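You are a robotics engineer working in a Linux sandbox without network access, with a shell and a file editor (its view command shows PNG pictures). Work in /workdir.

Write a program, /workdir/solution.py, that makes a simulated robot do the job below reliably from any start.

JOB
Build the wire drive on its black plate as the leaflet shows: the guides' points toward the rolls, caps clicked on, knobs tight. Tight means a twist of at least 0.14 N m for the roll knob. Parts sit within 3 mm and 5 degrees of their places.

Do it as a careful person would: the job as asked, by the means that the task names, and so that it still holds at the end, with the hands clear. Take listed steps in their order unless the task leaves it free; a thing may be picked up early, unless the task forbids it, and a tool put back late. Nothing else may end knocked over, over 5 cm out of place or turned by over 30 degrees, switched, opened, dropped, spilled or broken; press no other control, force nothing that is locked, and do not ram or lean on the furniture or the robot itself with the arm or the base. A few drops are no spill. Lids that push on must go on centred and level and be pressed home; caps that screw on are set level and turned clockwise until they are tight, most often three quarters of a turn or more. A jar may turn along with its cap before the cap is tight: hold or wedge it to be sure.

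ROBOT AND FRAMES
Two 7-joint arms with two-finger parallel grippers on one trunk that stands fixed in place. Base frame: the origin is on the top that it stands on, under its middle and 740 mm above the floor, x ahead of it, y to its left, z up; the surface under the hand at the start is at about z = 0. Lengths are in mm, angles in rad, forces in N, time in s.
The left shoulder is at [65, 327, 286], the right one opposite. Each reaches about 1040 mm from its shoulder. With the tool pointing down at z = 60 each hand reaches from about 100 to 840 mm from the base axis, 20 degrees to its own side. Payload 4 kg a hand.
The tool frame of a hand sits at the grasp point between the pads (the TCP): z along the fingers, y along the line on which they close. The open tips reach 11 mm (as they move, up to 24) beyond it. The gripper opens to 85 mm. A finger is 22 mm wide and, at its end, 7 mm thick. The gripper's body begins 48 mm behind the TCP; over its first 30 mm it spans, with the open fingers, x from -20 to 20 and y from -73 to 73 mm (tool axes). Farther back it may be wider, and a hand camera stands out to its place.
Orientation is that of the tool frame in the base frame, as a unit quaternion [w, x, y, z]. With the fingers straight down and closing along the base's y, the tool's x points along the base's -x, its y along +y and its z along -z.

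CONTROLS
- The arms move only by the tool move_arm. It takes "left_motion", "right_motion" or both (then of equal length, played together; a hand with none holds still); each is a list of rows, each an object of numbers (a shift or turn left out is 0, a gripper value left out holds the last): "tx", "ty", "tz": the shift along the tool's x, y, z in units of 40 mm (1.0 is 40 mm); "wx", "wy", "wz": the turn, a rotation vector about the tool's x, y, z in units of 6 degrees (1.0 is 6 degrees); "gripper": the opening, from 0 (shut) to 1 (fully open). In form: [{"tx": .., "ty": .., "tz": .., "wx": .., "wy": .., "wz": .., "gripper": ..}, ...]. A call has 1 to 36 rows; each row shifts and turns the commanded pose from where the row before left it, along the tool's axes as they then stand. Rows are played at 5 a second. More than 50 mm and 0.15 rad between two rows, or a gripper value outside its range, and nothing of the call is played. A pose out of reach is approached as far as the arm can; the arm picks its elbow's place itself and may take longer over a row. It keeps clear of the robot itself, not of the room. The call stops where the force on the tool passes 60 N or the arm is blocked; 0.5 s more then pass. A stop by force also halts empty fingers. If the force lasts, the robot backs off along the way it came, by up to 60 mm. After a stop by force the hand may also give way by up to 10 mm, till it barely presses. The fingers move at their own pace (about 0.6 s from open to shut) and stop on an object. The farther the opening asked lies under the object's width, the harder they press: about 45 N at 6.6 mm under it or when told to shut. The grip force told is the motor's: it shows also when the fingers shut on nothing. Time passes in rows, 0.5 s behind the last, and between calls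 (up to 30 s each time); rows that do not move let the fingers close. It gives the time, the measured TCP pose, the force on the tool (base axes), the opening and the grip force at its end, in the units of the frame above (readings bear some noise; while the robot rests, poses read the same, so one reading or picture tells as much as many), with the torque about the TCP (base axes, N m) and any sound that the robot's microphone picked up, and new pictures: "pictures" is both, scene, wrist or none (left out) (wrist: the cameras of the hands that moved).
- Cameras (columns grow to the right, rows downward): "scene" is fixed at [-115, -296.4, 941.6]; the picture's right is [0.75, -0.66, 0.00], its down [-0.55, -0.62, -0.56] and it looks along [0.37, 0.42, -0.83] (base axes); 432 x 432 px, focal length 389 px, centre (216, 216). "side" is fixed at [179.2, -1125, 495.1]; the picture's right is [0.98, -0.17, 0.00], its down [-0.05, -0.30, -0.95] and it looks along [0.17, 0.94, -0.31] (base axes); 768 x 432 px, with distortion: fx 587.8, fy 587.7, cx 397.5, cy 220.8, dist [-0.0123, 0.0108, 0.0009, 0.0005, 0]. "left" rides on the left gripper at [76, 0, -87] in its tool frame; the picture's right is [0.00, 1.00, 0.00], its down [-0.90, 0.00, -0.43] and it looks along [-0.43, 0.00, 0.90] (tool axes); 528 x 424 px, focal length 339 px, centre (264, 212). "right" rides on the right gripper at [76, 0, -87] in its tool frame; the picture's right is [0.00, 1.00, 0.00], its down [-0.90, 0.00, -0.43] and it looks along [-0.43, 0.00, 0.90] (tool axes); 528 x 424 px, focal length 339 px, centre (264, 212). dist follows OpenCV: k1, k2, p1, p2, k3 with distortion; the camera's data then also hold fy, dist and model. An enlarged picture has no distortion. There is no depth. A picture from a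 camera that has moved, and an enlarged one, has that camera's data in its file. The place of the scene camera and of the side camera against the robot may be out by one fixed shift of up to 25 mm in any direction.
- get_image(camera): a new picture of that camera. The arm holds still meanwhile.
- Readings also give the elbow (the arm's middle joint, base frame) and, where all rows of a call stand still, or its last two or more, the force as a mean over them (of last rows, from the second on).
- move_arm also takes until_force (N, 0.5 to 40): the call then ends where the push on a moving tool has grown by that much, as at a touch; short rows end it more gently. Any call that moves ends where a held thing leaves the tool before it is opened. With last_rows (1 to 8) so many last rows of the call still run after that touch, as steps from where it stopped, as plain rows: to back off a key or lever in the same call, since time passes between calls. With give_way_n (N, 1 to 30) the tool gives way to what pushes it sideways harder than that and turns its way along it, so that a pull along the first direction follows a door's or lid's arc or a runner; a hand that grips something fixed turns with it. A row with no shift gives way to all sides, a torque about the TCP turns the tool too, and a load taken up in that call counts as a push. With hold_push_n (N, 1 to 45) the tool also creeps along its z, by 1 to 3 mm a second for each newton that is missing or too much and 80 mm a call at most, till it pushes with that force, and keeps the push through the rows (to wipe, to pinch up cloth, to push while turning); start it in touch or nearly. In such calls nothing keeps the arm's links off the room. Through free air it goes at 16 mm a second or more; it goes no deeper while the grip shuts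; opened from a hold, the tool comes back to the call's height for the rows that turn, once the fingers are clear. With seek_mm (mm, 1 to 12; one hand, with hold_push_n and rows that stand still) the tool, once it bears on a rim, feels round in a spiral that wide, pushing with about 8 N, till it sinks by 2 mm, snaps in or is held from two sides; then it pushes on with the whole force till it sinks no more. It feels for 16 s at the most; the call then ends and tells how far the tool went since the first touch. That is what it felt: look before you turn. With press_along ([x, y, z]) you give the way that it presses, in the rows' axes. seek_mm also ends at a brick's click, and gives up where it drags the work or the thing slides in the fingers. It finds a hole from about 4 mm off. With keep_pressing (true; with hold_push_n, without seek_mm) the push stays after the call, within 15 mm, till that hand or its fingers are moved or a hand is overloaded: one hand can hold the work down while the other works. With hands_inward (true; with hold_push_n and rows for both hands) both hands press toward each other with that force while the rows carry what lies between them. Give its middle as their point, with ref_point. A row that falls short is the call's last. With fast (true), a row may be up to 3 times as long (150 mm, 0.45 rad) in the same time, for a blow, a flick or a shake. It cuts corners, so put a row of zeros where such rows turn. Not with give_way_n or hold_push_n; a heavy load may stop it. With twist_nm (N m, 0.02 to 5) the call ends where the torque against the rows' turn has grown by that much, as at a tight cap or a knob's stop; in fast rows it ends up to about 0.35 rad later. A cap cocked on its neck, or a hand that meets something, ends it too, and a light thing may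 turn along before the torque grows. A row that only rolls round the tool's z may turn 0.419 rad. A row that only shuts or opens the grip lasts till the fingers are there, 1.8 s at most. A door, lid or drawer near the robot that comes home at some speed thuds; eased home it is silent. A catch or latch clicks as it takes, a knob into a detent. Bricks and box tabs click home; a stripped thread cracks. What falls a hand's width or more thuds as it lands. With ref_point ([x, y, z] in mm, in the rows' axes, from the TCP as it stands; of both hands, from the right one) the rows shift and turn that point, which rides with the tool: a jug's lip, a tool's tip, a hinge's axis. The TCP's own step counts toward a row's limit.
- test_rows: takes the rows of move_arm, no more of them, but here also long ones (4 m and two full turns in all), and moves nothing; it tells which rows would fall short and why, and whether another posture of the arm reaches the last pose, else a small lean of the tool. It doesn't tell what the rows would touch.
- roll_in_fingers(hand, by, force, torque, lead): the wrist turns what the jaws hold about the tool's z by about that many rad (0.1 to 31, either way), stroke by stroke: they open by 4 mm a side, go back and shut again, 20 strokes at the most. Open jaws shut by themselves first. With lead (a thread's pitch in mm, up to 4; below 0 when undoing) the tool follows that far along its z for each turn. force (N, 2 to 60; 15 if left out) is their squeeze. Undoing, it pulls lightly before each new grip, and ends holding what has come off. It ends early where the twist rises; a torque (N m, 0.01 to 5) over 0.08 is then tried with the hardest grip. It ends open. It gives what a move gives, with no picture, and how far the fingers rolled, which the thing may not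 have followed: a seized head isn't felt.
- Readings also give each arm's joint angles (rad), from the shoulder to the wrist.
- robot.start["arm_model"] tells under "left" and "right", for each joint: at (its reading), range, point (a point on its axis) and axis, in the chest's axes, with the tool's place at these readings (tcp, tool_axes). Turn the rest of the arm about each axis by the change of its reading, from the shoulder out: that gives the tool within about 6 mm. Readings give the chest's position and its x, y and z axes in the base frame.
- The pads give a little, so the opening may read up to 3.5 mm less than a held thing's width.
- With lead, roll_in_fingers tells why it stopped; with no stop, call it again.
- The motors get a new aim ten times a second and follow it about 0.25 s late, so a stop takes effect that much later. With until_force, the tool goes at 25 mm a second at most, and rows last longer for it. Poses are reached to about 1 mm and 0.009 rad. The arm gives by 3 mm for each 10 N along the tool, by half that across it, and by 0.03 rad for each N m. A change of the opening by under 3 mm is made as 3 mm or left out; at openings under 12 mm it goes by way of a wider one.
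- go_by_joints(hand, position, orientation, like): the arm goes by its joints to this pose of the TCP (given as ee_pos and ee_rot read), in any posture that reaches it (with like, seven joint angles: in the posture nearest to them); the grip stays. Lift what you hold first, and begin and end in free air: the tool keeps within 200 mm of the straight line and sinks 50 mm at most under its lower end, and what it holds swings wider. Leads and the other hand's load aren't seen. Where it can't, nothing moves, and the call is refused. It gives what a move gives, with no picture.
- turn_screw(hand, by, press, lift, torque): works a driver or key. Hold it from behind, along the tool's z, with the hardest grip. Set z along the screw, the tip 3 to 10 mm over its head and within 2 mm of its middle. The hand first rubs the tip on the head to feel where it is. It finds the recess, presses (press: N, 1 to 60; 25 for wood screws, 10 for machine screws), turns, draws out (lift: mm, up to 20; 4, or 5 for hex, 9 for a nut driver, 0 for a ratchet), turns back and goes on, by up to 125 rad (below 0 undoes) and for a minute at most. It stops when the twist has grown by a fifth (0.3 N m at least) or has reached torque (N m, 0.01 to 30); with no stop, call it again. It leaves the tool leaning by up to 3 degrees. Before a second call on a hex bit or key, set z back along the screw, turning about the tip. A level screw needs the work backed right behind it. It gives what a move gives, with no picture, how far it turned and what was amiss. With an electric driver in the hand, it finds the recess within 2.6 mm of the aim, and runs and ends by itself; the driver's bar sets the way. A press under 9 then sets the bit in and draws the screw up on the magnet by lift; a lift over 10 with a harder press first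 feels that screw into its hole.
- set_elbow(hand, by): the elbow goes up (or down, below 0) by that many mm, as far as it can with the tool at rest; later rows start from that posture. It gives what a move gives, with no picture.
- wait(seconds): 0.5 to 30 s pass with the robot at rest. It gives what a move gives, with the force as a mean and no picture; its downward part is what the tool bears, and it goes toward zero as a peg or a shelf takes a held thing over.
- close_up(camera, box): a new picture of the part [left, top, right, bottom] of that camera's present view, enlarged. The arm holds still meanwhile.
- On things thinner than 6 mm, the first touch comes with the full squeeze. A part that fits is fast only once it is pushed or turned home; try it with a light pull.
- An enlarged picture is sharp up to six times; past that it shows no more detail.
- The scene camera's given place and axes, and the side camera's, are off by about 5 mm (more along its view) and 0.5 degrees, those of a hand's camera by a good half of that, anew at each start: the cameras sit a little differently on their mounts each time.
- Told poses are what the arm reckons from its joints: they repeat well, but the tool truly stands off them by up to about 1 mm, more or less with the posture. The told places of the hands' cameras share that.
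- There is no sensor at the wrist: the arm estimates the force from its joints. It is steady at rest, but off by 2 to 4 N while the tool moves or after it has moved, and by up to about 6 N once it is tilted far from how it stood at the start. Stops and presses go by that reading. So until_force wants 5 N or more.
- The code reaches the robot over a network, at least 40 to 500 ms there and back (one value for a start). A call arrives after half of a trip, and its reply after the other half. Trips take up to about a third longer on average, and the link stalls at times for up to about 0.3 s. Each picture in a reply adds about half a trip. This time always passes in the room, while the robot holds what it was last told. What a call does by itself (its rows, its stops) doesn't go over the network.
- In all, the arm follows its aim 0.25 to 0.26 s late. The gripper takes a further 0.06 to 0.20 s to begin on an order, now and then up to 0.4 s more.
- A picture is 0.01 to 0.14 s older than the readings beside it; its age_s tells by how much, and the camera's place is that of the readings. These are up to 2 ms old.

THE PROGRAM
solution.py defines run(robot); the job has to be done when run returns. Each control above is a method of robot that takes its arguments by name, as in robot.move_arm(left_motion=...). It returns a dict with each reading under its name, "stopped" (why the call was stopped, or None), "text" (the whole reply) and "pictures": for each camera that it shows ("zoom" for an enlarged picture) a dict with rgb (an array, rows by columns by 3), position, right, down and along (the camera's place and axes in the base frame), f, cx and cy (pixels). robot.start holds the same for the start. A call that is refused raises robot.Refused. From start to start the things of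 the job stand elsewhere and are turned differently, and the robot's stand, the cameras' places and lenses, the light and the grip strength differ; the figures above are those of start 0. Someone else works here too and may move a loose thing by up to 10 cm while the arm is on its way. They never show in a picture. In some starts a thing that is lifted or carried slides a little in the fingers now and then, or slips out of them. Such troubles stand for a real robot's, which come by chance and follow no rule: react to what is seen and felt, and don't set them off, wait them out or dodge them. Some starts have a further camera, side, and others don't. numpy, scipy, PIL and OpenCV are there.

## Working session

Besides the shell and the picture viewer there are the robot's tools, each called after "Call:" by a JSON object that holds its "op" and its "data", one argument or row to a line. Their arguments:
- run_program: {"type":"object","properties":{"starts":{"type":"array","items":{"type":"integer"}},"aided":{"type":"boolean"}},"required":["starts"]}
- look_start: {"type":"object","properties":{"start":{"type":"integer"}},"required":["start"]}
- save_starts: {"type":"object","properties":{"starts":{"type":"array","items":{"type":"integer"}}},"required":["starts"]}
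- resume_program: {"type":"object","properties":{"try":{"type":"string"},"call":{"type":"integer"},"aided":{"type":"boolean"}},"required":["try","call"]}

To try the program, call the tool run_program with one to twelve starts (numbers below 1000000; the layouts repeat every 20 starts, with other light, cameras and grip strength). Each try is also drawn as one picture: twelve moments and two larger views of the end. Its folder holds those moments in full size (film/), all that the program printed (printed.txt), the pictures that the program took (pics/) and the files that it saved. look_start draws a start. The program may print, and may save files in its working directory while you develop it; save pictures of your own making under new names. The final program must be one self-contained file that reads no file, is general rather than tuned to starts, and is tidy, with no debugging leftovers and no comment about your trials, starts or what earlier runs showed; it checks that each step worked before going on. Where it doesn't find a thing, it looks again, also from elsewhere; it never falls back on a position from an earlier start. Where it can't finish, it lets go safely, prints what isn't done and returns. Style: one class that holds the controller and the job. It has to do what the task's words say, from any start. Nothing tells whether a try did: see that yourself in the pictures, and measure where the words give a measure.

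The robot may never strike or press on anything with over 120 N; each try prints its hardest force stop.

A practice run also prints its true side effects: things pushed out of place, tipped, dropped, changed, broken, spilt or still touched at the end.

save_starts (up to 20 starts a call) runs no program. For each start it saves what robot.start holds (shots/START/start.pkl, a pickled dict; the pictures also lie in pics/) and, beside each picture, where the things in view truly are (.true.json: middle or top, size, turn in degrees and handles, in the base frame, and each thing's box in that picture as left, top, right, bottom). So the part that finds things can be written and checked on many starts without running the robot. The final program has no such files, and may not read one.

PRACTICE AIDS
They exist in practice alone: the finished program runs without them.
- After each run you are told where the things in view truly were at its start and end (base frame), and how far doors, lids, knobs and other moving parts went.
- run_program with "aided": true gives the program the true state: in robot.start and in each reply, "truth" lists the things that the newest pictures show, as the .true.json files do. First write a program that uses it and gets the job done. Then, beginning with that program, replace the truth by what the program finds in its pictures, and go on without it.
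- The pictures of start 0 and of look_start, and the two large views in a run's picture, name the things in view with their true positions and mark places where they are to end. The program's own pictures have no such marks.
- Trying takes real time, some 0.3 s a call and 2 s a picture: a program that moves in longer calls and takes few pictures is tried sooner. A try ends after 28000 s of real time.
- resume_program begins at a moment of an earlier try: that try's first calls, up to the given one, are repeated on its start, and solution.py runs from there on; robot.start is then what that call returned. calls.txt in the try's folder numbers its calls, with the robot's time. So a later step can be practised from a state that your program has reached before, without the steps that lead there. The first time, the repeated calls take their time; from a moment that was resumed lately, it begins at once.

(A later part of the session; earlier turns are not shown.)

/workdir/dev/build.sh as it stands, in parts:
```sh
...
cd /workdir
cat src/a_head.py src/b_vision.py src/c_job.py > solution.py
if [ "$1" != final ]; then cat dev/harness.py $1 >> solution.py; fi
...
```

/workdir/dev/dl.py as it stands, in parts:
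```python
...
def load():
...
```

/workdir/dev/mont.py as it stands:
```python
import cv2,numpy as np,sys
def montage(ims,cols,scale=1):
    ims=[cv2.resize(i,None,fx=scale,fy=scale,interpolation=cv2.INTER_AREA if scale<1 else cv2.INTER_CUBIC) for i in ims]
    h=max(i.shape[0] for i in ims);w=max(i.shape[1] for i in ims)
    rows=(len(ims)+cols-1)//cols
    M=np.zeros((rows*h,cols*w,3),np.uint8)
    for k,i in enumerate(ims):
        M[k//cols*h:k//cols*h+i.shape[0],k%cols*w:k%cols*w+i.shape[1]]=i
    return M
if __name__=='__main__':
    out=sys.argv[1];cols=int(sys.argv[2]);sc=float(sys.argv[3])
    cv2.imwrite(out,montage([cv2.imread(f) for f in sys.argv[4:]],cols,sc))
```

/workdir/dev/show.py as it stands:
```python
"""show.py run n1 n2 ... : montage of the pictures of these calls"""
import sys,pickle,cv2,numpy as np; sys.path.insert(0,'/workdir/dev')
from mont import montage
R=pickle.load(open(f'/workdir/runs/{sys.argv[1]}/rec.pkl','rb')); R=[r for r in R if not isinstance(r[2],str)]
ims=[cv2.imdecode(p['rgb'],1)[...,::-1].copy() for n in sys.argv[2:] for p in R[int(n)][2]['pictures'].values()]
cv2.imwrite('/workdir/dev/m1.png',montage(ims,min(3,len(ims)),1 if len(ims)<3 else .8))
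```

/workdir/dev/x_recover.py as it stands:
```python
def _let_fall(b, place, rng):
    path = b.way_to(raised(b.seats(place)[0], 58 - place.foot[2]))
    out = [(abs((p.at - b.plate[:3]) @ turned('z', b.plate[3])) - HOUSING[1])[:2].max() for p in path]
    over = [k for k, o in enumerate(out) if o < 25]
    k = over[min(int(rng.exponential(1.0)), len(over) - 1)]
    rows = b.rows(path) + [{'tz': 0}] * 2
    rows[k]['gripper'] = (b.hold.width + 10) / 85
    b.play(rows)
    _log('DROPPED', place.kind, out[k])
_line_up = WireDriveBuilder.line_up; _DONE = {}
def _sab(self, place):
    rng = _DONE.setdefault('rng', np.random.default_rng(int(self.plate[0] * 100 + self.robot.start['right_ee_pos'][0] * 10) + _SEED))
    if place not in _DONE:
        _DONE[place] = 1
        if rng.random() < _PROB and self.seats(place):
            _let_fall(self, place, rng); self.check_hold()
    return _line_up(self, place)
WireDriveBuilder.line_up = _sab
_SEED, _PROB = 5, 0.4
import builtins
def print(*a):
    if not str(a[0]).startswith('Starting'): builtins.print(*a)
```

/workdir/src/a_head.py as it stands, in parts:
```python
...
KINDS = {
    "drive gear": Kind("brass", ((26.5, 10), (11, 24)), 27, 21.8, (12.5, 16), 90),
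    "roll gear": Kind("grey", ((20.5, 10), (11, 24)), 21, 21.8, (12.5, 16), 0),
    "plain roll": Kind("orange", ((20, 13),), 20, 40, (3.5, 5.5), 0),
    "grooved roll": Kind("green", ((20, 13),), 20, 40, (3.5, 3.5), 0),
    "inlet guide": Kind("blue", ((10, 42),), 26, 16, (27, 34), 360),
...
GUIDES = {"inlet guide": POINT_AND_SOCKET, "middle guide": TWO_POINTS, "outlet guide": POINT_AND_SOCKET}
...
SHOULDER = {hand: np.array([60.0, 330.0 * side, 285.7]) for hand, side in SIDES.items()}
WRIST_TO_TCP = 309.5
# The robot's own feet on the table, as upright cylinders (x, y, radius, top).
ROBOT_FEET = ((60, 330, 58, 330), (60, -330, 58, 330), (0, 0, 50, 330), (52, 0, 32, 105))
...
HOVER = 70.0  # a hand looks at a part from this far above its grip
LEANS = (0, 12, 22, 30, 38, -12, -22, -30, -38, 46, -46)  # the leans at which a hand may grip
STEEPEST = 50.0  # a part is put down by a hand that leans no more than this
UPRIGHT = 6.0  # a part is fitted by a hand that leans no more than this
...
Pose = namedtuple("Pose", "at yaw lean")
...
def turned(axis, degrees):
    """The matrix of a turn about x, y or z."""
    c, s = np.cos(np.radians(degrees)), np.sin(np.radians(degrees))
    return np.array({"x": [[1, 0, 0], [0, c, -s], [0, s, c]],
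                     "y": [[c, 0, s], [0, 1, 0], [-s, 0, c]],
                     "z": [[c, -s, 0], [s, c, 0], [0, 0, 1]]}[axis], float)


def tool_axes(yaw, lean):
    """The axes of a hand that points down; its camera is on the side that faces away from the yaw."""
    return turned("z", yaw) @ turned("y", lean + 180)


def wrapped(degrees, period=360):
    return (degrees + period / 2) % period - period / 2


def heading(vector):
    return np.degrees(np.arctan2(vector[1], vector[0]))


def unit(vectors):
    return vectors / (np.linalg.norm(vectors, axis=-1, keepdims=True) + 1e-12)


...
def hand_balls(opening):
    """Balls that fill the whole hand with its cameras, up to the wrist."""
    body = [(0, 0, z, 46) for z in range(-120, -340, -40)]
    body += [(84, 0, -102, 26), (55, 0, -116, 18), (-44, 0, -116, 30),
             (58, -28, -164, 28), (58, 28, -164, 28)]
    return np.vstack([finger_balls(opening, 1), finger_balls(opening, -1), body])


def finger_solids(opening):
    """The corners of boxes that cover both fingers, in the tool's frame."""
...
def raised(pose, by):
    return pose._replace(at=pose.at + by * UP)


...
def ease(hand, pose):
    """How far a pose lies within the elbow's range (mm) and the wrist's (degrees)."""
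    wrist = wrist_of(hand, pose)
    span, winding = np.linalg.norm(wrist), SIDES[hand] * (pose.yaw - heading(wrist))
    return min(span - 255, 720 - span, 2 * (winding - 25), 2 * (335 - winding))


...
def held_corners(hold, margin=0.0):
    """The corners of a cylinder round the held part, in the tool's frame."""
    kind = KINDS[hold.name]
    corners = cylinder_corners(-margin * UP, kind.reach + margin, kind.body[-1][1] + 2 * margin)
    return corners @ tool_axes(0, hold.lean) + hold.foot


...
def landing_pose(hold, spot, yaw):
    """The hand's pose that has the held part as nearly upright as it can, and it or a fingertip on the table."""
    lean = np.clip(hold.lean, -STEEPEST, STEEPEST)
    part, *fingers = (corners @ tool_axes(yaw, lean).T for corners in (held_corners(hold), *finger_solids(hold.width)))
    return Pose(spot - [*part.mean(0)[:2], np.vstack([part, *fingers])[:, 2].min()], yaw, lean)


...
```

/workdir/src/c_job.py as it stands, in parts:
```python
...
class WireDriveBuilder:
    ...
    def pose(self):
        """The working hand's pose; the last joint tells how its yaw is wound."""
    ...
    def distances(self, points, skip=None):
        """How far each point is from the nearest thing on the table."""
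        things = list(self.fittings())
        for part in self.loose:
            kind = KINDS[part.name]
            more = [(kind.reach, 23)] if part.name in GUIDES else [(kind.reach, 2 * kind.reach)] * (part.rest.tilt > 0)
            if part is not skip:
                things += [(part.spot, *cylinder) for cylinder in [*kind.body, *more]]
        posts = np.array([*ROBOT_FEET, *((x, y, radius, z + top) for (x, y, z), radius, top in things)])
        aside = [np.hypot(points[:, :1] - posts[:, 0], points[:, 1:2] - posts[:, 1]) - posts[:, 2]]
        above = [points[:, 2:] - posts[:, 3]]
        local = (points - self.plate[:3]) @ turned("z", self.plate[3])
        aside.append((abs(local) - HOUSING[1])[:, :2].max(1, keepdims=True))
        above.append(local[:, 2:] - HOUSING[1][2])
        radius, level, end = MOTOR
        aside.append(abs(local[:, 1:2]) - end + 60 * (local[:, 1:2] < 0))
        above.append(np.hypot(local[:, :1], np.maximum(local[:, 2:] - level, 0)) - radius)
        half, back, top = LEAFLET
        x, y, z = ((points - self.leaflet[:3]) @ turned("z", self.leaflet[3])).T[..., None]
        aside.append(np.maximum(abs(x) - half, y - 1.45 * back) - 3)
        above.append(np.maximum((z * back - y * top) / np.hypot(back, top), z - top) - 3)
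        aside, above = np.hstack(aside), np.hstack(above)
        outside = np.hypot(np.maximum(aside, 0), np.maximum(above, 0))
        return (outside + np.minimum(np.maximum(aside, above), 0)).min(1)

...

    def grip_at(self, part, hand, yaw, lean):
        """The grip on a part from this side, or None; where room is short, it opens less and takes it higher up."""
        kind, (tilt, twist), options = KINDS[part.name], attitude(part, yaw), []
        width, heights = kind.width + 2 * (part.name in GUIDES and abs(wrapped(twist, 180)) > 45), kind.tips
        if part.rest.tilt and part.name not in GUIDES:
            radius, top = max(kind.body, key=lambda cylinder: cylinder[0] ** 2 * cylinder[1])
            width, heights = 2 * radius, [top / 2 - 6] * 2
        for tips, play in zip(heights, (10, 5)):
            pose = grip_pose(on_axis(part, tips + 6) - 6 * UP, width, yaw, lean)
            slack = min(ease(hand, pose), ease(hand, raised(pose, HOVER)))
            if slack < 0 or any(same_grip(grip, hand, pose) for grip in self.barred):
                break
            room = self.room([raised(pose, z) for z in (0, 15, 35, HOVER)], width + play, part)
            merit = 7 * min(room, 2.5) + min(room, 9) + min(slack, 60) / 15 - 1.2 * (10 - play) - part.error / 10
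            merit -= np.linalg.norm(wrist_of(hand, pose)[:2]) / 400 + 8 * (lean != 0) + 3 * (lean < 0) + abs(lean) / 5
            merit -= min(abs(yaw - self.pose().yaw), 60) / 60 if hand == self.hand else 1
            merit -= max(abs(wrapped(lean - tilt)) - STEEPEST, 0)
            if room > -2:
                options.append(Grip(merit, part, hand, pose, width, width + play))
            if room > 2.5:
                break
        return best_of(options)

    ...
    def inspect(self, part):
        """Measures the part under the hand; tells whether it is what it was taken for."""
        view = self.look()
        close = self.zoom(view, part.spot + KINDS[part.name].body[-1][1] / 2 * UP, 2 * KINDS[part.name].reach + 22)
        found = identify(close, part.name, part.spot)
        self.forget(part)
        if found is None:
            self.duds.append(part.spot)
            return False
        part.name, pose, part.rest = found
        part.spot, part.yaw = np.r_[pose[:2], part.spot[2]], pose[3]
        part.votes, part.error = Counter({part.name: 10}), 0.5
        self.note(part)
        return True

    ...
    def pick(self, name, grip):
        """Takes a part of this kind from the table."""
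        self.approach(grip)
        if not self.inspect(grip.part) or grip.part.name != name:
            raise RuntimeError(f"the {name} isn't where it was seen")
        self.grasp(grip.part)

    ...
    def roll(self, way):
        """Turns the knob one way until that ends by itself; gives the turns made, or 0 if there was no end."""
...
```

```bash
cd /workdir && awk '$1>=120 && $1<=136' runs/030_start11/log.txt | cut -c1-190 | grep -v '> go_b' | head -50; python3 dev/show.py 030_start11 124 126 127 128 131 133
```

```text
 120  202.7       > move l 4  [361.5 378.0 106.0] F [-0.5 1.1 -2.6] w 21.9 j 0.1 0.3 0.3 2.3 -0.2 0.6 1.7 
 120  202.7       = H(roll gear,[-0.37 -0.   36.6 ],l0.1,t-105.0,w21.9)
 120  202.7     = H(roll gear,[-0.37 -0.   36.6 ],l0.1,t-105.0,w21.9)
 120  202.7   FIT back left gear
 121  206.1     > move l 14  [415.2 23.3 144.7] F [-0.6 2.0 0.3] w 32.1 j 1.0 0.6 0.5 1.7 -0.3 0.9 0.1 
 121  206.1     DROPPED roll gear 2.66
 122  207.4     > move l 1  [415.1 23.2 144.5] F [-0.7 2.0 0.4] w 29.2 j 1.0 0.6 0.5 1.7 -0.3 0.9 0.1 
 122  207.4     !! the roll gear slipped out of the fingers
 122  207.4   RECOVER roll gear
 123  208.6     > move l 3  [414.8 23.9 165.0] F [-0.8 1.1 -0.9] w 29.2 j 1.0 0.5 0.5 1.7 -0.3 1.0 0.1 
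 123  208.6     LOOK_ROUND
 123  208.6       TRAVEL P(388.3,38.5,228.8,y150.0,l25.0)
 124  210.5         > move l 7  [388.5 38.5 229.3] F [0.9 0.5 0.4] w 29.2 j 1.3 0.2 0.6 2.1 0.0 0.5 -0.2 
 125  210.5       > get_image
 125  210.5   PICK roll gear G(27.2,<roll gear [432.4 118.1]>,left,P(432.4,118.1,36.2,y90.0,l0.0),21.8,31.8)
 125  210.5     TRAVEL P(432.4,118.1,106.2,y90.0,l0.0)
 126  213.7       > move l 11  [433.0 117.4 105.2] F [-1.6 0.6 0.0] w 29.2 j 0.6 0.5 0.1 1.9 -0.1 0.7 1.1 
 126  213.7     INSPECT <roll gear [432.4 118.1]>
 127  213.7       > get_image
 128  213.7       > close_up
 128  213.7       fit_edges roll gear [431.69 110.41  -0.02   0.     0.     0.  ] d [-0.07  0.18 -0.02  0.    0.    0.  ] share 0.44
 128  213.7       fit_edges knob [437.38 116.49  -0.03   0.     0.     0.  ] d [ 0.23 -0.34 -0.03  0.    0.    0.  ] share 0.21
 128  213.7       tumbled roll gear [430.72 118.82  -0.83  95.17   0.79  -0.01] tilt 134.21 evidence 7.89
 128  213.7       tumbled knob [442.19 103.15  -0.36 -35.02  -0.7    0.61] tilt 150.11 evidence 5.39
 128  213.7       = [False <knob [472.5 -27. ]>]
 128  213.7     !! the roll gear isn't where it was seen
 128  213.7   RECOVER roll gear
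 129  232.0     > move l 4  [432.8 118.1 165.3] F [-0.8 1.2 0.2] w 29.2 j 0.6 0.4 0.1 1.8 -0.1 0.9 1.1 
 129  232.0     LOOK_ROUND
 129  232.0       TRAVEL P(432.2,148.3,228.8,y90.0,l25.0)
 130  233.9         > move l 7  [432.2 147.8 229.2] F [-0.8 0.8 -0.7] w 29.2 j 0.1 0.3 -0.0 1.9 -0.5 1.0 1.7 
 131  233.9       > get_image
 131  233.9   PICK roll gear G(24.4,<roll gear [432.1 108.4]>,left,P(432.1,108.4,36.2,y90.0,l0.0),21.8,31.8)
 131  233.9     TRAVEL P(432.1,108.4,106.2,y90.0,l0.0)
 132  236.5       > move l 8  [431.4 108.4 105.6] F [-1.2 0.4 1.1] w 29.2 j 0.6 0.5 0.1 1.9 -0.1 0.8 1.1 
 132  236.5     INSPECT <roll gear [432.1 108.4]>
 133  236.5       > get_image
 134  236.5       > close_up
 134  236.5       fit_edges roll gear [431.52 110.26   0.01   0.     0.     0.  ] d [0.01 0.63 0.01 0.   0.   0.  ] share 0.46
 134  236.5       fit_edges knob [431.5  101.84  -0.01   0.     0.     0.  ] d [-0.    0.01 -0.01  0.    0.    0.  ] share 0.24
 134  236.5       tumbled roll gear [431.97 109.65   0.92  25.17   0.     0.  ] tilt 180 evidence 8.75
 134  236.5       tumbled knob [440.75  94.32  -1.08 160.45  -0.16  -0.22] tilt 105.26 evidence 6.17
 134  236.5       = [False <knob [472.5 -27. ]>]
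 134  236.5     !! the roll gear isn't where it was seen
 134  236.5   RECOVER roll gear
 135  254.2     > move l 4  [431.5 107.8 165.8] F [0.0 0.3 -0.8] w 29.2 j 0.7 0.5 0.2 1.8 -0.1 0.9 1.1 
 135  254.2     LOOK_ROUND
 135  254.2       TRAVEL P(430.9,138.0,228.8,y90.0,l25.0)
 136  256.1         > move l 7  [431.0 139.0 228.4] F [-1.0 -0.5 -0.6] w 29.2 j 0.2 0.3 0.0 1.9 -0.5 1.0 1.7 
```

View /workdir/dev/m1.png

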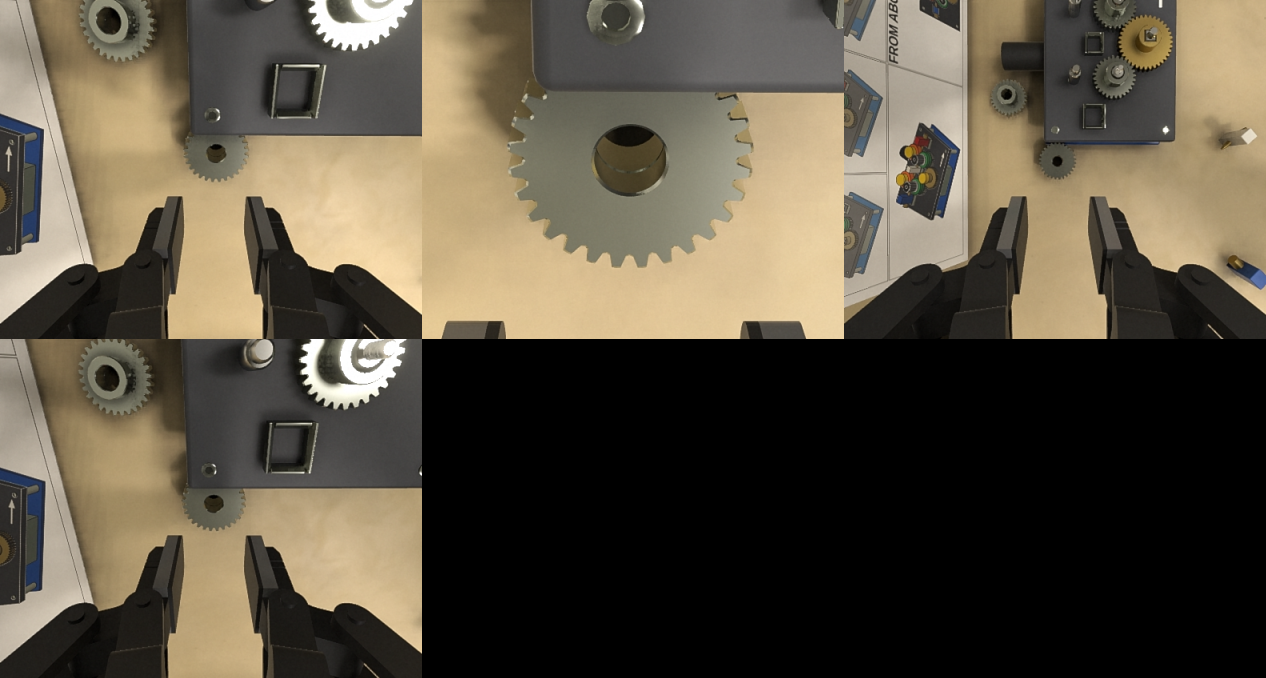

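```bash
cd /workdir && python3 dev/show.py 030_start12 68 78 88 95 105 114; ls runs/030_start12; ls runs/030_start12/film 2>/dev/null | head -3
```

```text
calls.txt
film
film.png
log.txt
pics
printed.txt
rec.pkl
solution.py
00_0s.png
01_19s.png
02_37s.png
```

View /workdir/dev/m1.png

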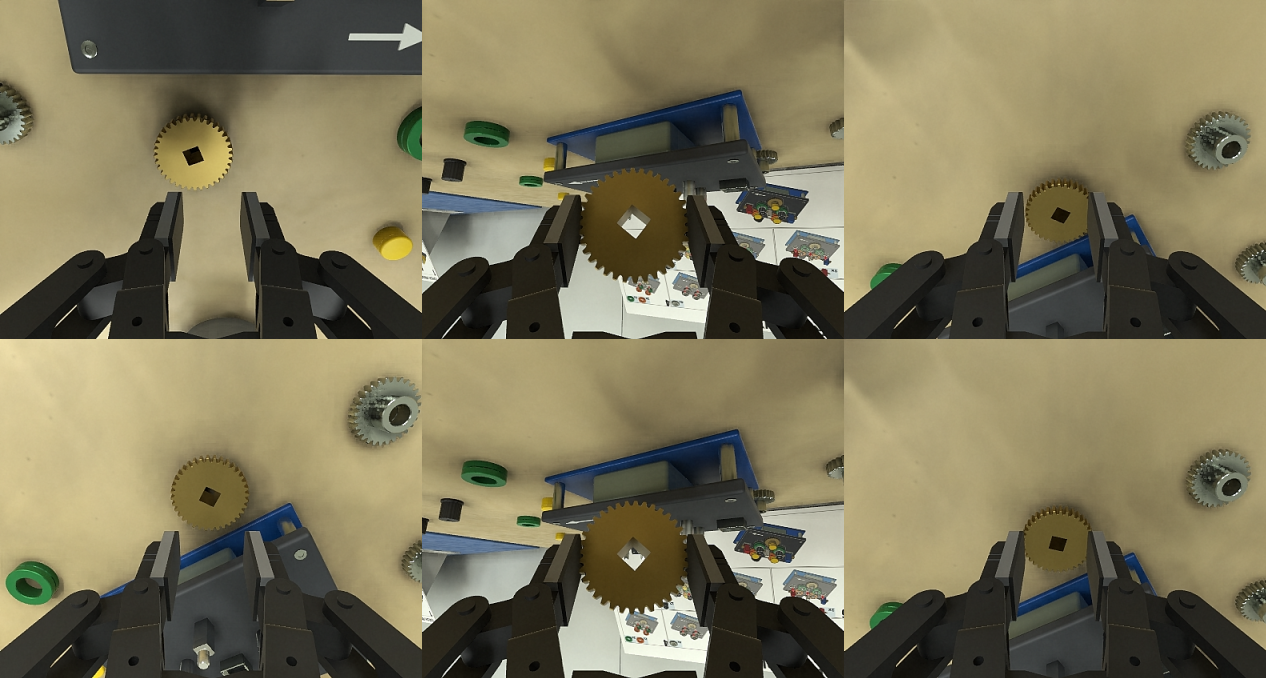

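```bash
cd /workdir && python3 -c "
import pickle,numpy as np
np.set_printoptions(suppress=True,precision=2)
s=pickle.load(open('shots/0/start.pkl','rb'))
m=s['arm_model']['right']
print(m if not isinstance(m,dict) else {k:v for k,v in m.items()})
" | cut -c1-1500
cat > /tmp/bend.py <<'E'
import sys,glob,pickle,numpy as np
sys.path.insert(0,'/workdir')
exec(open('/workdir/src/a_head.py').read())
out=[]
for d in sorted(glob.glob('/workdir/runs/030*'))+sorted(glob.glob('/workdir/runs/025*'))[:4]:
    for name,kw,rep in pickle.load(open(d+'/rec.pkl','rb')):
        if isinstance(rep,str) or name!='move_arm': continue
        h='left' if 'left_motion' in kw else 'right'
        at=np.array(rep[h+'_ee_pos']);ax=Rotation.from_quat(np.roll(rep[h+'_ee_rot'],-1)).as_matrix()
        w=at-WRIST_TO_TCP*ax[:,2]-SHOULDER[h]; span=np.linalg.norm(w)
        droop=np.degrees(np.arccos(np.clip((span**2+314**2-421**2)/(2*span*314),-1,1)))
        fore=(turned('z',heading(w))@turned('y',droop-np.degrees(np.arcsin(w[2]/span))))[:,0]
        out.append((np.degrees(np.arccos(fore@ax[:,2])),np.degrees(rep[h+'_joint angles'][5]),np.degrees(np.arccos(-ax[2,2])),span,at[2]))
out=np.array(out);np.set_printoptions(suppress=True,precision=0,linewidth=150)
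print(len(out),np.percentile(out[:,0]-abs(out[:,1]),[1,10,50,90,99]),out[:,0].max(),out[:,1].max(),out[:,1].min())
print(out[np.argsort(-out[:,0])[:8]])
E
python3 /tmp/bend.py
```

```text
{'at': [0.21625, 0.41399, -0.50265, 1.41023, 0.19897, 1.36764, 2.4185], 'range': [[-3.05433, 3.05433], [-2.19911, 2.19911], [-3.05433, 3.05433], [0.03491, 2.53073], [-3.05433, 3.05433], [-2.04204, 2.04204], [-3.05433, 3.05433]], 'point': [[60.0, -330.0, -128.3], [61.2, -335.2, 0.0], [145.2, -323.3, 192.6], [223.9, -300.3, 386.5], [373.0, -160.4, 345.7], [450.7, -91.6, 324.3], [450.6, -91.4, 156.9]], 'axis': [[0.0, 0.0, 1.0], [-0.2145, 0.9767, 0.0], [-0.3929, -0.0863, -0.9155], [-0.6187, 0.7613, 0.1938], [-0.7344, -0.6481, 0.2016], [-0.6617, 0.7498, 0.0002], [0.0, -0.0003, 1.0]], 'slides': [False, False, False, False, False, False, False], 'tcp': [450.6, -91.4, 14.8], 'tool_axes': [[-1.0, 0.0001, 0.0], [0.0001, 1.0, 0.0003], [0.0, 0.0003, -1.0]]}
2016 [-10.  -3.  -0.   0.   5.] 109.17435579318237 110.1797840036573 -95.68395178684747
[[109. 109.   0. 685. 454.]
 [107. 110.  25. 688. 345.]
 [106. 105.  25. 668. 344.]
 [105. 103.  25. 634. 345.]
 [101. 100.  25. 601. 345.]
 [101. 110.  50. 565. 345.]
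 [101. 101.   0. 612. 449.]
 [101. -96.  34. 528. 345.]]/tmp/bend.py:13: RuntimeWarning: invalid value encountered in arccos
  out.append((np.degrees(np.arccos(fore@ax[:,2])),np.degrees(rep[h+'_joint angles'][5]),np.degrees(np.arccos(-ax[2,2])),span,at[2]))
```

```bash
cd /workdir && python3 - <<'E'
import re
def sub(f,a,b):
    s=open(f).read(); assert s.count(a)==1,(f,a,s.count(a)); open(f,'w').write(s.replace(a,b))
A,B,C='src/a_head.py','src/b_vision.py','src/c_job.py'
sub(A,"WRIST_TO_TCP = 309.5\n","UPPER_ARM, FOREARM, WRIST_TO_TCP = 421.0, 314.0, 309.5\n")
sub(A,"STEEPEST = 50.0  # a part is put down by a hand that leans no more than this","STEEPEST = (-50.0, 70.0)  # a part is put down by a hand that leans no more than this")
sub(A,"""    return min(span - 255, 720 - span, 2 * (winding - 25), 2 * (335 - winding))
""","""    droop = np.arccos(np.clip((span ** 2 + FOREARM ** 2 - UPPER_ARM ** 2) / (2 * span * FOREARM), -1, 1))
    forearm = turned("z", heading(wrist)) @ turned("y", np.degrees(droop - np.arcsin(wrist[2] / span)))[:, 0]
    bend = np.degrees(np.arccos(np.clip(forearm @ tool_axes(pose.yaw, pose.lean)[:, 2], -1, 1)))
    return min(span - 255, 720 - span, 2 * (winding - 25), 2 * (335 - winding), 2 * (114 - bend))
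""")
sub(A,'''    """The hand's pose that has the held part as nearly upright as it can, and it or a fingertip on the table."""
    lean = np.clip(hold.lean, -STEEPEST, STEEPEST)
    part, *fingers = (corners @ tool_axes(yaw, lean).T for corners in (held_corners(hold), *finger_solids(hold.width)))
    return Pose(spot - [*part.mean(0)[:2], np.vstack([part, *fingers])[:, 2].min()], yaw, lean)
''','''    """The hand's pose that has the held part as nearly upright as it can, and it or the hand just on the table."""
    lean, balls = np.clip(hold.lean, *STEEPEST), hand_balls(hold.width)
    part, centres = (points @ tool_axes(yaw, lean).T for points in (held_corners(hold), balls[:, :3]))
    return Pose(spot - [*part.mean(0)[:2], min(*part[:, 2], *(centres[:, 2] - balls[:, 3]))], yaw, lean)
''')
sub(C,"""            more = [(kind.reach, 23)] if part.name in GUIDES else [(kind.reach, 2 * kind.reach)] * (part.rest.tilt > 0)
            if part is not skip:
                things += [(part.spot, *cylinder) for cylinder in [*kind.body, *more]]
""","""            bulk = 23 if part.name in GUIDES else 2 * kind.reach if part.rest.tilt else 0
            if part is not skip:
                things += [(part.spot, *cylinder) for cylinder in (*kind.body, (kind.reach, bulk))]
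""")
sub(C,"""            merit -= max(abs(wrapped(lean - tilt)) - STEEPEST, 0)
""","""            merit -= abs(wrapped(lean - tilt) - np.clip(wrapped(lean - tilt), *STEEPEST))
            merit -= 4 * (part.yaw is None and not self.in_sight(part, hand, raised(pose, HOVER)))
""")
sub(C,"""    def grip_at(self, part, hand, yaw, lean):""",'''    def in_sight(self, part, hand, pose):
        """Whether nothing stands between a part and the camera of a hand at this pose."""
        eye = pose.at + tool_axes(pose.yaw, pose.lean) @ self.camera[hand] @ self.lever[hand]
        rim = part.spot + KINDS[part.name].body[0][0] * unit((eye - part.spot) * [1, 1, 0])
        return self.distances(np.linspace(rim, eye, 16)[1:8], part).min() > 0

    def grip_at(self, part, hand, yaw, lean):''')
sub(C,"""        if not self.inspect(grip.part) or grip.part.name != name:
            raise RuntimeError(f"the {name} isn't where it was seen")
""","""        if not self.inspect(grip.part):
            self.barred.append(grip)
            raise RuntimeError(f"the {name} isn't where it was seen")
        if grip.part.name != name:
            raise RuntimeError(f"what was taken for a {name} is a {grip.part.name}")
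""")
sub(C,'''"""Measures the part under the hand; tells whether it is what it was taken for."""''','''"""Measures the part under the hand; tells whether there is one."""''')
E
grep -n "STEEPEST" src/*.py; dev/build.sh dev/x_recover.py
```

```text
src/a_head.py:91:STEEPEST = (-50.0, 70.0)  # a part is put down by a hand that leans no more than this
src/a_head.py:307:    lean, balls = np.clip(hold.lean, *STEEPEST), hand_balls(hold.width)
src/c_job.py:341:            merit -= abs(wrapped(lean - tilt) - np.clip(wrapped(lean - tilt), *STEEPEST))
1662 solution.py
```

Call:
{"op": "run_program", "data": {
  "starts": [9,10,11,12,13,14],
  "aided": true
}}

```text
start 9: the program ran to its end; ended at 2025 s after 730 calls; force stops 0; side effects: none; picture: runs/031_start9/film.png
truly, at the start (base frame, mm): drive gear middle [298.0, 284.0, 12.0], turned 66.0 degrees; roll gear middle [266.0, -218.0, 12.0], turned 151.0 degrees; grooved feed roll middle [292.0, -300.0, 7.0], turned -98.0 degrees; roll gear middle [227.0, 255.0, 12.0], turned 4.0 degrees; grooved feed roll middle [516.0, -34.0, 7.0], turned 113.0 degrees; roll gear middle [622.0, 301.0, 12.0], turned -140.0 degrees; plain feed roll middle [232.0, -47.0, 7.0], turned -147.0 degrees; roll gear middle [275.0, 75.0, 12.0], turned 38.0 degrees; plain feed roll middle [513.0, -384.0, 7.0], turned -77.0 degrees; inlet wire guide middle [211.0, 110.0, 21.0], turned 122.0 degrees; middle wire guide middle [466.0, 342.0, 21.0], turned -174.0 degrees; outlet wire guide middle [148.0, 345.0, 21.0], turned -90.0 degrees; roll knob middle [379.0, -223.0, 14.0], turned -165.0 degrees; roll knob middle [312.0, -137.0, 14.0], turned 55.0 degrees; axle cap middle [205.0, -386.0, 8.0], turned 129.0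 degrees; axle cap middle [455.0, -245.0, 8.0], turned -106.0 degrees
truly, at the end (base frame, mm): drive gear middle [342.0, -10.0, 62.0], turned 90.0 degrees; roll gear middle [374.0, -134.0, 16.0], turned 43.0 degrees; grooved feed roll middle [292.0, -300.0, 7.0], turned -98.0 degrees; roll gear middle [374.0, -45.0, 62.0], turned 43.0 degrees; grooved feed roll middle [516.0, -34.0, 7.0], turned 113.0 degrees; roll gear middle [415.0, 25.0, 62.0], turned -168.0 degrees; plain feed roll middle [232.0, -47.0, 7.0], turned -147.0 degrees; roll gear middle [374.0, 25.0, 62.0], turned -61.0 degrees; plain feed roll middle [513.0, -384.0, 7.0], turned -77.0 degrees; inlet wire guide middle [211.0, 110.0, 21.0], turned 122.0 degrees; middle wire guide middle [466.0, 342.0, 21.0], turned -174.0 degrees; outlet wire guide middle [148.0, 345.0, 21.0], turned -90.0 degrees; roll knob middle [379.0, -223.0, 14.0], turned -165.0 degrees; roll knob middle [312.0, -137.0, 14.0], turned 55.0 degrees; axle cap middle [205.0, -386.0, 8.0], turned 129.0 degrees; axle cap middle [455.0, -245.0, 8.0], turned -106.0 degrees
Not fitted: back right gear, left plain roll, right plain roll, left grooved roll, right grooved roll, inlet guide, middle guide, outlet guide, left cap, right cap, drive gear's cap, left knob, right knob
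calls 730 t 2025.2 cpu 664 troubles []

start 10: the program ran to its end; ended at 959 s after 644 calls; force stops 0; side effects: none; picture: runs/031_start10/film.png
truly, at the start (base frame, mm): drive gear middle [343.0, 213.0, 12.0], turned -113.0 degrees; roll gear middle [171.0, 84.0, 12.0], turned -29.0 degrees; grooved feed roll middle [145.0, 7.0, 7.0], turned -77.0 degrees; roll gear middle [421.0, 283.0, 12.0], turned 176.0 degrees; grooved feed roll middle [233.0, -432.0, 7.0], turned 98.0 degrees; roll gear middle [422.0, 82.0, 12.0], turned -84.0 degrees; plain feed roll middle [153.0, -117.0, 7.0], turned -102.0 degrees; roll gear middle [265.0, 149.0, 12.0], turned -48.0 degrees; plain feed roll middle [52.0, -110.0, 7.0], turned -159.0 degrees; inlet wire guide middle [288.0, 285.0, 21.0], turned 141.0 degrees; middle wire guide middle [233.0, 367.0, 21.0], turned -31.0 degrees; outlet wire guide middle [161.0, 170.0, 21.0], turned -172.0 degrees; roll knob middle [408.0, -459.0, 14.0], turned 65.0 degrees; roll knob middle [204.0, 8.0, 14.0], turned 87.0 degrees; axle cap middle [251.0, -178.0, 8.0], turned 68.0 degrees; axle cap middle [164.0, -189.0, 8.0], turned -5.0 degrees
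truly, at the end (base frame, mm): drive gear middle [292.0, -10.0, 62.0], turned -180.0 degrees; roll gear middle [365.0, 25.0, 62.0], turned -14.0 degrees; grooved feed roll middle [323.0, 26.0, 67.0], turned -77.0 degrees; roll gear middle [323.0, 26.0, 62.0], turned 176.0 degrees; grooved feed roll middle [323.0, -45.0, 67.0], turned 172.0 degrees; roll gear middle [323.0, -45.0, 62.0], turned -91.0 degrees; plain feed roll middle [365.0, 25.0, 67.0], turned -57.0 degrees; roll gear middle [365.0, -45.0, 62.0], turned -48.0 degrees; plain feed roll middle [365.0, -45.0, 67.0], turned -39.0 degrees; inlet wire guide middle [344.0, 63.0, 71.0], turned -90.0 degrees; middle wire guide middle [344.0, -10.0, 71.0], turned -90.0 degrees; outlet wire guide middle [344.0, -83.0, 71.0], turned 90.0 degrees; roll knob middle [408.0, -459.0, 14.0], turned 65.0 degrees; roll knob middle [204.0, 8.0, 14.0], turned 87.0 degrees; axle cap middle [364.0, 25.0, 82.0], turned 83.0 degrees; axle cap middle [-38.0, -227.0, 14.0], turned 43.0 degrees
Not fitted: drive gear's cap, left knob, right knob
calls 589 t 959.4 cpu 39 troubles []

start 11: the program ran to its end; ended at 1615 s after 683 calls; force stops 0; side effects: none; picture: runs/031_start11/film.png
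truly, at the start (base frame, mm): drive gear middle [459.0, 327.0, 12.0], turned -76.0 degrees; roll gear middle [490.0, 34.0, 12.0], turned 16.0 degrees; grooved feed roll middle [306.0, -175.0, 7.0], turned 8.0 degrees; roll gear middle [475.0, 436.0, 12.0], turned -79.0 degrees; grooved feed roll middle [514.0, -242.0, 7.0], turned 21.0 degrees; roll gear middle [361.0, 377.0, 12.0], turned 72.0 degrees; plain feed roll middle [386.0, -219.0, 7.0], turned 81.0 degrees; roll gear middle [362.0, 158.0, 12.0], turned 43.0 degrees; plain feed roll middle [283.0, -368.0, 7.0], turned 134.0 degrees; inlet wire guide middle [207.0, 241.0, 21.0], turned 136.0 degrees; middle wire guide middle [223.0, 83.0, 21.0], turned -139.0 degrees; outlet wire guide middle [91.0, 198.0, 21.0], turned -28.0 degrees; roll knob middle [506.0, -331.0, 14.0], turned -46.0 degrees; roll knob middle [442.0, -223.0, 14.0], turned 3.0 degrees; axle cap middle [382.0, -420.0, 8.0], turned 170.0 degrees; axle cap middle [451.0, -381.0, 8.0], turned -36.0 degrees
truly, at the end (base frame, mm): drive gear middle [342.0, -10.0, 62.0], turned -180.0 degrees; roll gear middle [415.0, 25.0, 62.0], turned 16.0 degrees; grooved feed roll middle [373.0, -45.0, 67.0], turned 15.0 degrees; roll gear middle [373.0, -45.0, 62.0], turned -114.0 degrees; grooved feed roll middle [373.0, 25.0, 67.0], turned 126.0 degrees; roll gear middle [414.0, -45.0, 62.0], turned 135.0 degrees; plain feed roll middle [415.0, 26.0, 67.0], turned -24.0 degrees; roll gear middle [373.0, 25.0, 62.0], turned 73.0 degrees; plain feed roll middle [414.0, -44.0, 67.0], turned -180.0 degrees; inlet wire guide middle [394.0, 63.0, 71.0], turned -90.0 degrees; middle wire guide middle [394.0, -10.0, 71.0], turned 90.0 degrees; outlet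 wire guide middle [394.0, -83.0, 71.0], turned 90.0 degrees; roll knob middle [373.0, -45.0, 88.0], turned -44.0 degrees; roll knob middle [373.0, 25.0, 88.0], turned 50.0 degrees; axle cap middle [414.0, 25.0, 82.0], turned -115.0 degrees; axle cap middle [342.0, -10.0, 82.0], turned -69.0 degrees
calls 682 t 1615.0 cpu 145 troubles []

start 12: the program ran to its end; ended at 2881 s after 1221 calls; force stops 0; side effects: none; picture: runs/031_start12/film.png
truly, at the start (base frame, mm): drive gear middle [243.0, 56.0, 12.0], turned -127.0 degrees; roll gear middle [500.0, 318.0, 12.0], turned -88.0 degrees; grooved feed roll middle [261.0, -144.0, 7.0], turned -135.0 degrees; roll gear middle [274.0, 171.0, 12.0], turned -15.0 degrees; grooved feed roll middle [437.0, -289.0, 7.0], turned 114.0 degrees; roll gear middle [485.0, 82.0, 12.0], turned 65.0 degrees; plain feed roll middle [132.0, -237.0, 7.0], turned 87.0 degrees; roll gear middle [417.0, 174.0, 12.0], turned -123.0 degrees; plain feed roll middle [186.0, -392.0, 7.0], turned -126.0 degrees; inlet wire guide middle [533.0, 381.0, 21.0], turned -127.0 degrees; middle wire guide middle [433.0, 255.0, 21.0], turned 93.0 degrees; outlet wire guide middle [409.0, 324.0, 21.0], turned 136.0 degrees; roll knob middle [308.0, -295.0, 14.0], turned -62.0 degrees; roll knob middle [342.0, -469.0, 14.0], turned -139.0 degrees; axle cap middle [587.0, -356.0, 8.0], turned 79.0 degrees; axle cap middle [374.0, -168.0, 8.0], turned 180.0 degrees
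truly, at the end (base frame, mm): drive gear middle [342.0, -9.0, 62.0], turned -90.0 degrees; roll gear middle [373.0, -45.0, 62.0], turned -43.0 degrees; grooved feed roll middle [374.0, 26.0, 67.0], turned -135.0 degrees; roll gear middle [414.0, 26.0, 62.0], turned 127.0 degrees; grooved feed roll middle [373.0, -45.0, 67.0], turned 68.0 degrees; roll gear middle [415.0, -45.0, 62.0], turned -93.0 degrees; plain feed roll middle [415.0, -45.0, 67.0], turned 87.0 degrees; roll gear middle [374.0, 26.0, 62.0], turned -124.0 degrees; plain feed roll middle [414.0, 26.0, 67.0], turned 174.0 degrees; inlet wire guide middle [394.0, 64.0, 71.0], turned -90.0 degrees; middle wire guide middle [394.0, -10.0, 71.0], turned 90.0 degrees; outlet wire guide middle [394.0, -83.0, 71.0], turned 90.0 degrees; roll knob middle [374.0, -45.0, 88.0], turned -58.0 degrees; roll knob middle [373.0, 25.0, 88.0], turned -136.0 degrees; axle cap middle [342.0, -10.0, 82.0], turned 139.0 degrees; axle cap middle [415.0, -45.0, 82.0], turned 180.0 degrees
calls 1221 t 2881.0 cpu 311 troubles []

start 13: the program ran to its end; ended at 1846 s after 769 calls; force stops 1, the hardest at 60 N; side effects: none; picture: runs/031_start13/film.png
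truly, at the start (base frame, mm): drive gear middle [330.0, 348.0, 12.0], turned 87.0 degrees; roll gear middle [313.0, 501.0, 12.0], turned -98.0 degrees; grooved feed roll middle [279.0, -139.0, 7.0], turned -130.0 degrees; roll gear middle [547.0, 270.0, 12.0], turned 147.0 degrees; grooved feed roll middle [349.0, -143.0, 7.0], turned -87.0 degrees; roll gear middle [251.0, 26.0, 12.0], turned -62.0 degrees; plain feed roll middle [166.0, -252.0, 7.0], turned -149.0 degrees; roll gear middle [156.0, 91.0, 12.0], turned 146.0 degrees; plain feed roll middle [389.0, -245.0, 7.0], turned -119.0 degrees; inlet wire guide middle [458.0, 242.0, 21.0], turned -5.0 degrees; middle wire guide middle [401.0, 482.0, 21.0], turned -69.0 degrees; outlet wire guide middle [272.0, 232.0, 21.0], turned 123.0 degrees; roll knob middle [449.0, -57.0, 14.0], turned 92.0 degrees; roll knob middle [487.0, -206.0, 14.0], turned -71.0 degrees; axle cap middle [127.0, -74.0, 8.0], turned -70.0 degrees; axle cap middle [254.0, -39.0, 8.0], turned 78.0 degrees
truly, at the end (base frame, mm): drive gear middle [343.0, 90.0, 62.0], turned 90.0 degrees; roll gear middle [414.0, 55.0, 62.0], turned 45.0 degrees; grooved feed roll middle [374.0, 55.0, 67.0], turned -161.0 degrees; roll gear middle [414.0, 125.0, 62.0], turned 147.0 degrees; grooved feed roll middle [373.0, 124.0, 67.0], turned -86.0 degrees; roll gear middle [373.0, 125.0, 62.0], turned -137.0 degrees; plain feed roll middle [414.0, 124.0, 67.0], turned -134.0 degrees; roll gear middle [374.0, 55.0, 62.0], turned 177.0 degrees; plain feed roll middle [414.0, 55.0, 67.0], turned -165.0 degrees; inlet wire guide middle [394.0, 163.0, 71.0], turned -89.0 degrees; middle wire guide middle [394.0, 90.0, 71.0], turned -90.0 degrees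; outlet wire guide middle [394.0, 17.0, 71.0], turned 90.0 degrees; roll knob middle [373.0, 125.0, 88.0], turned 98.0 degrees; roll knob middle [373.0, 55.0, 88.0], turned -22.0 degrees; axle cap middle [414.0, 55.0, 82.0], turned -85.0 degrees; axle cap middle [414.0, 125.0, 82.0], turned 81.0 degrees
calls 769 t 1845.8 cpu 219 troubles []

start 14: the program ran to its end; ended at 2158 s after 880 calls; force stops 0; side effects: none; picture: runs/031_start14/film.png
truly, at the start (base frame, mm): drive gear middle [342.0, 186.0, 12.0], turned 32.0 degrees; roll gear middle [242.0, 59.0, 12.0], turned -133.0 degrees; grooved feed roll middle [116.0, -230.0, 7.0], turned 51.0 degrees; roll gear middle [107.0, 7.0, 12.0], turned 72.0 degrees; grooved feed roll middle [147.0, -146.0, 7.0], turned 112.0 degrees; roll gear middle [206.0, 245.0, 12.0], turned 98.0 degrees; plain feed roll middle [355.0, -401.0, 7.0], turned 62.0 degrees; roll gear middle [338.0, 94.0, 12.0], turned 164.0 degrees; plain feed roll middle [283.0, -370.0, 7.0], turned 151.0 degrees; inlet wire guide middle [374.0, 324.0, 21.0], turned 131.0 degrees; middle wire guide middle [27.0, 106.0, 21.0], turned -33.0 degrees; outlet wire guide middle [255.0, 160.0, 21.0], turned 84.0 degrees; roll knob middle [251.0, -254.0, 14.0], turned -129.0 degrees; roll knob middle [183.0, -236.0, 14.0], turned 28.0 degrees; axle cap middle [469.0, -401.0, 8.0], turned 134.0 degrees; axle cap middle [302.0, -254.0, 8.0], turned -179.0 degrees
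truly, at the end (base frame, mm): drive gear middle [242.0, -110.0, 62.0], turned 0.0 degrees; roll gear middle [273.0, -145.0, 62.0], turned -163.0 degrees; grooved feed roll middle [273.0, -75.0, 67.0], turned -49.0 degrees; roll gear middle [314.0, -145.0, 62.0], turned 55.0 degrees; grooved feed roll middle [273.0, -145.0, 67.0], turned -83.0 degrees; roll gear middle [315.0, -75.0, 62.0], turned 98.0 degrees; plain feed roll middle [315.0, -75.0, 67.0], turned -51.0 degrees; roll gear middle [273.0, -75.0, 62.0], turned -114.0 degrees; plain feed roll middle [314.0, -145.0, 67.0], turned -164.0 degrees; inlet wire guide middle [294.0, -37.0, 71.0], turned -90.0 degrees; middle wire guide middle [294.0, -110.0, 71.0], turned -90.0 degrees; outlet wire guide middle [294.0, -183.0, 71.0], turned 90.0 degrees; roll knob middle [273.0, -145.0, 88.0], turned -120.0 degrees; roll knob middle [273.0, -75.0, 88.0], turned 28.0 degrees; axle cap middle [314.0, -145.0, 82.0], turned 151.0 degrees; axle cap middle [242.0, -110.0, 82.0], turned 73.0 degrees
calls 880 t 2158.2 cpu 211 troubles []
```

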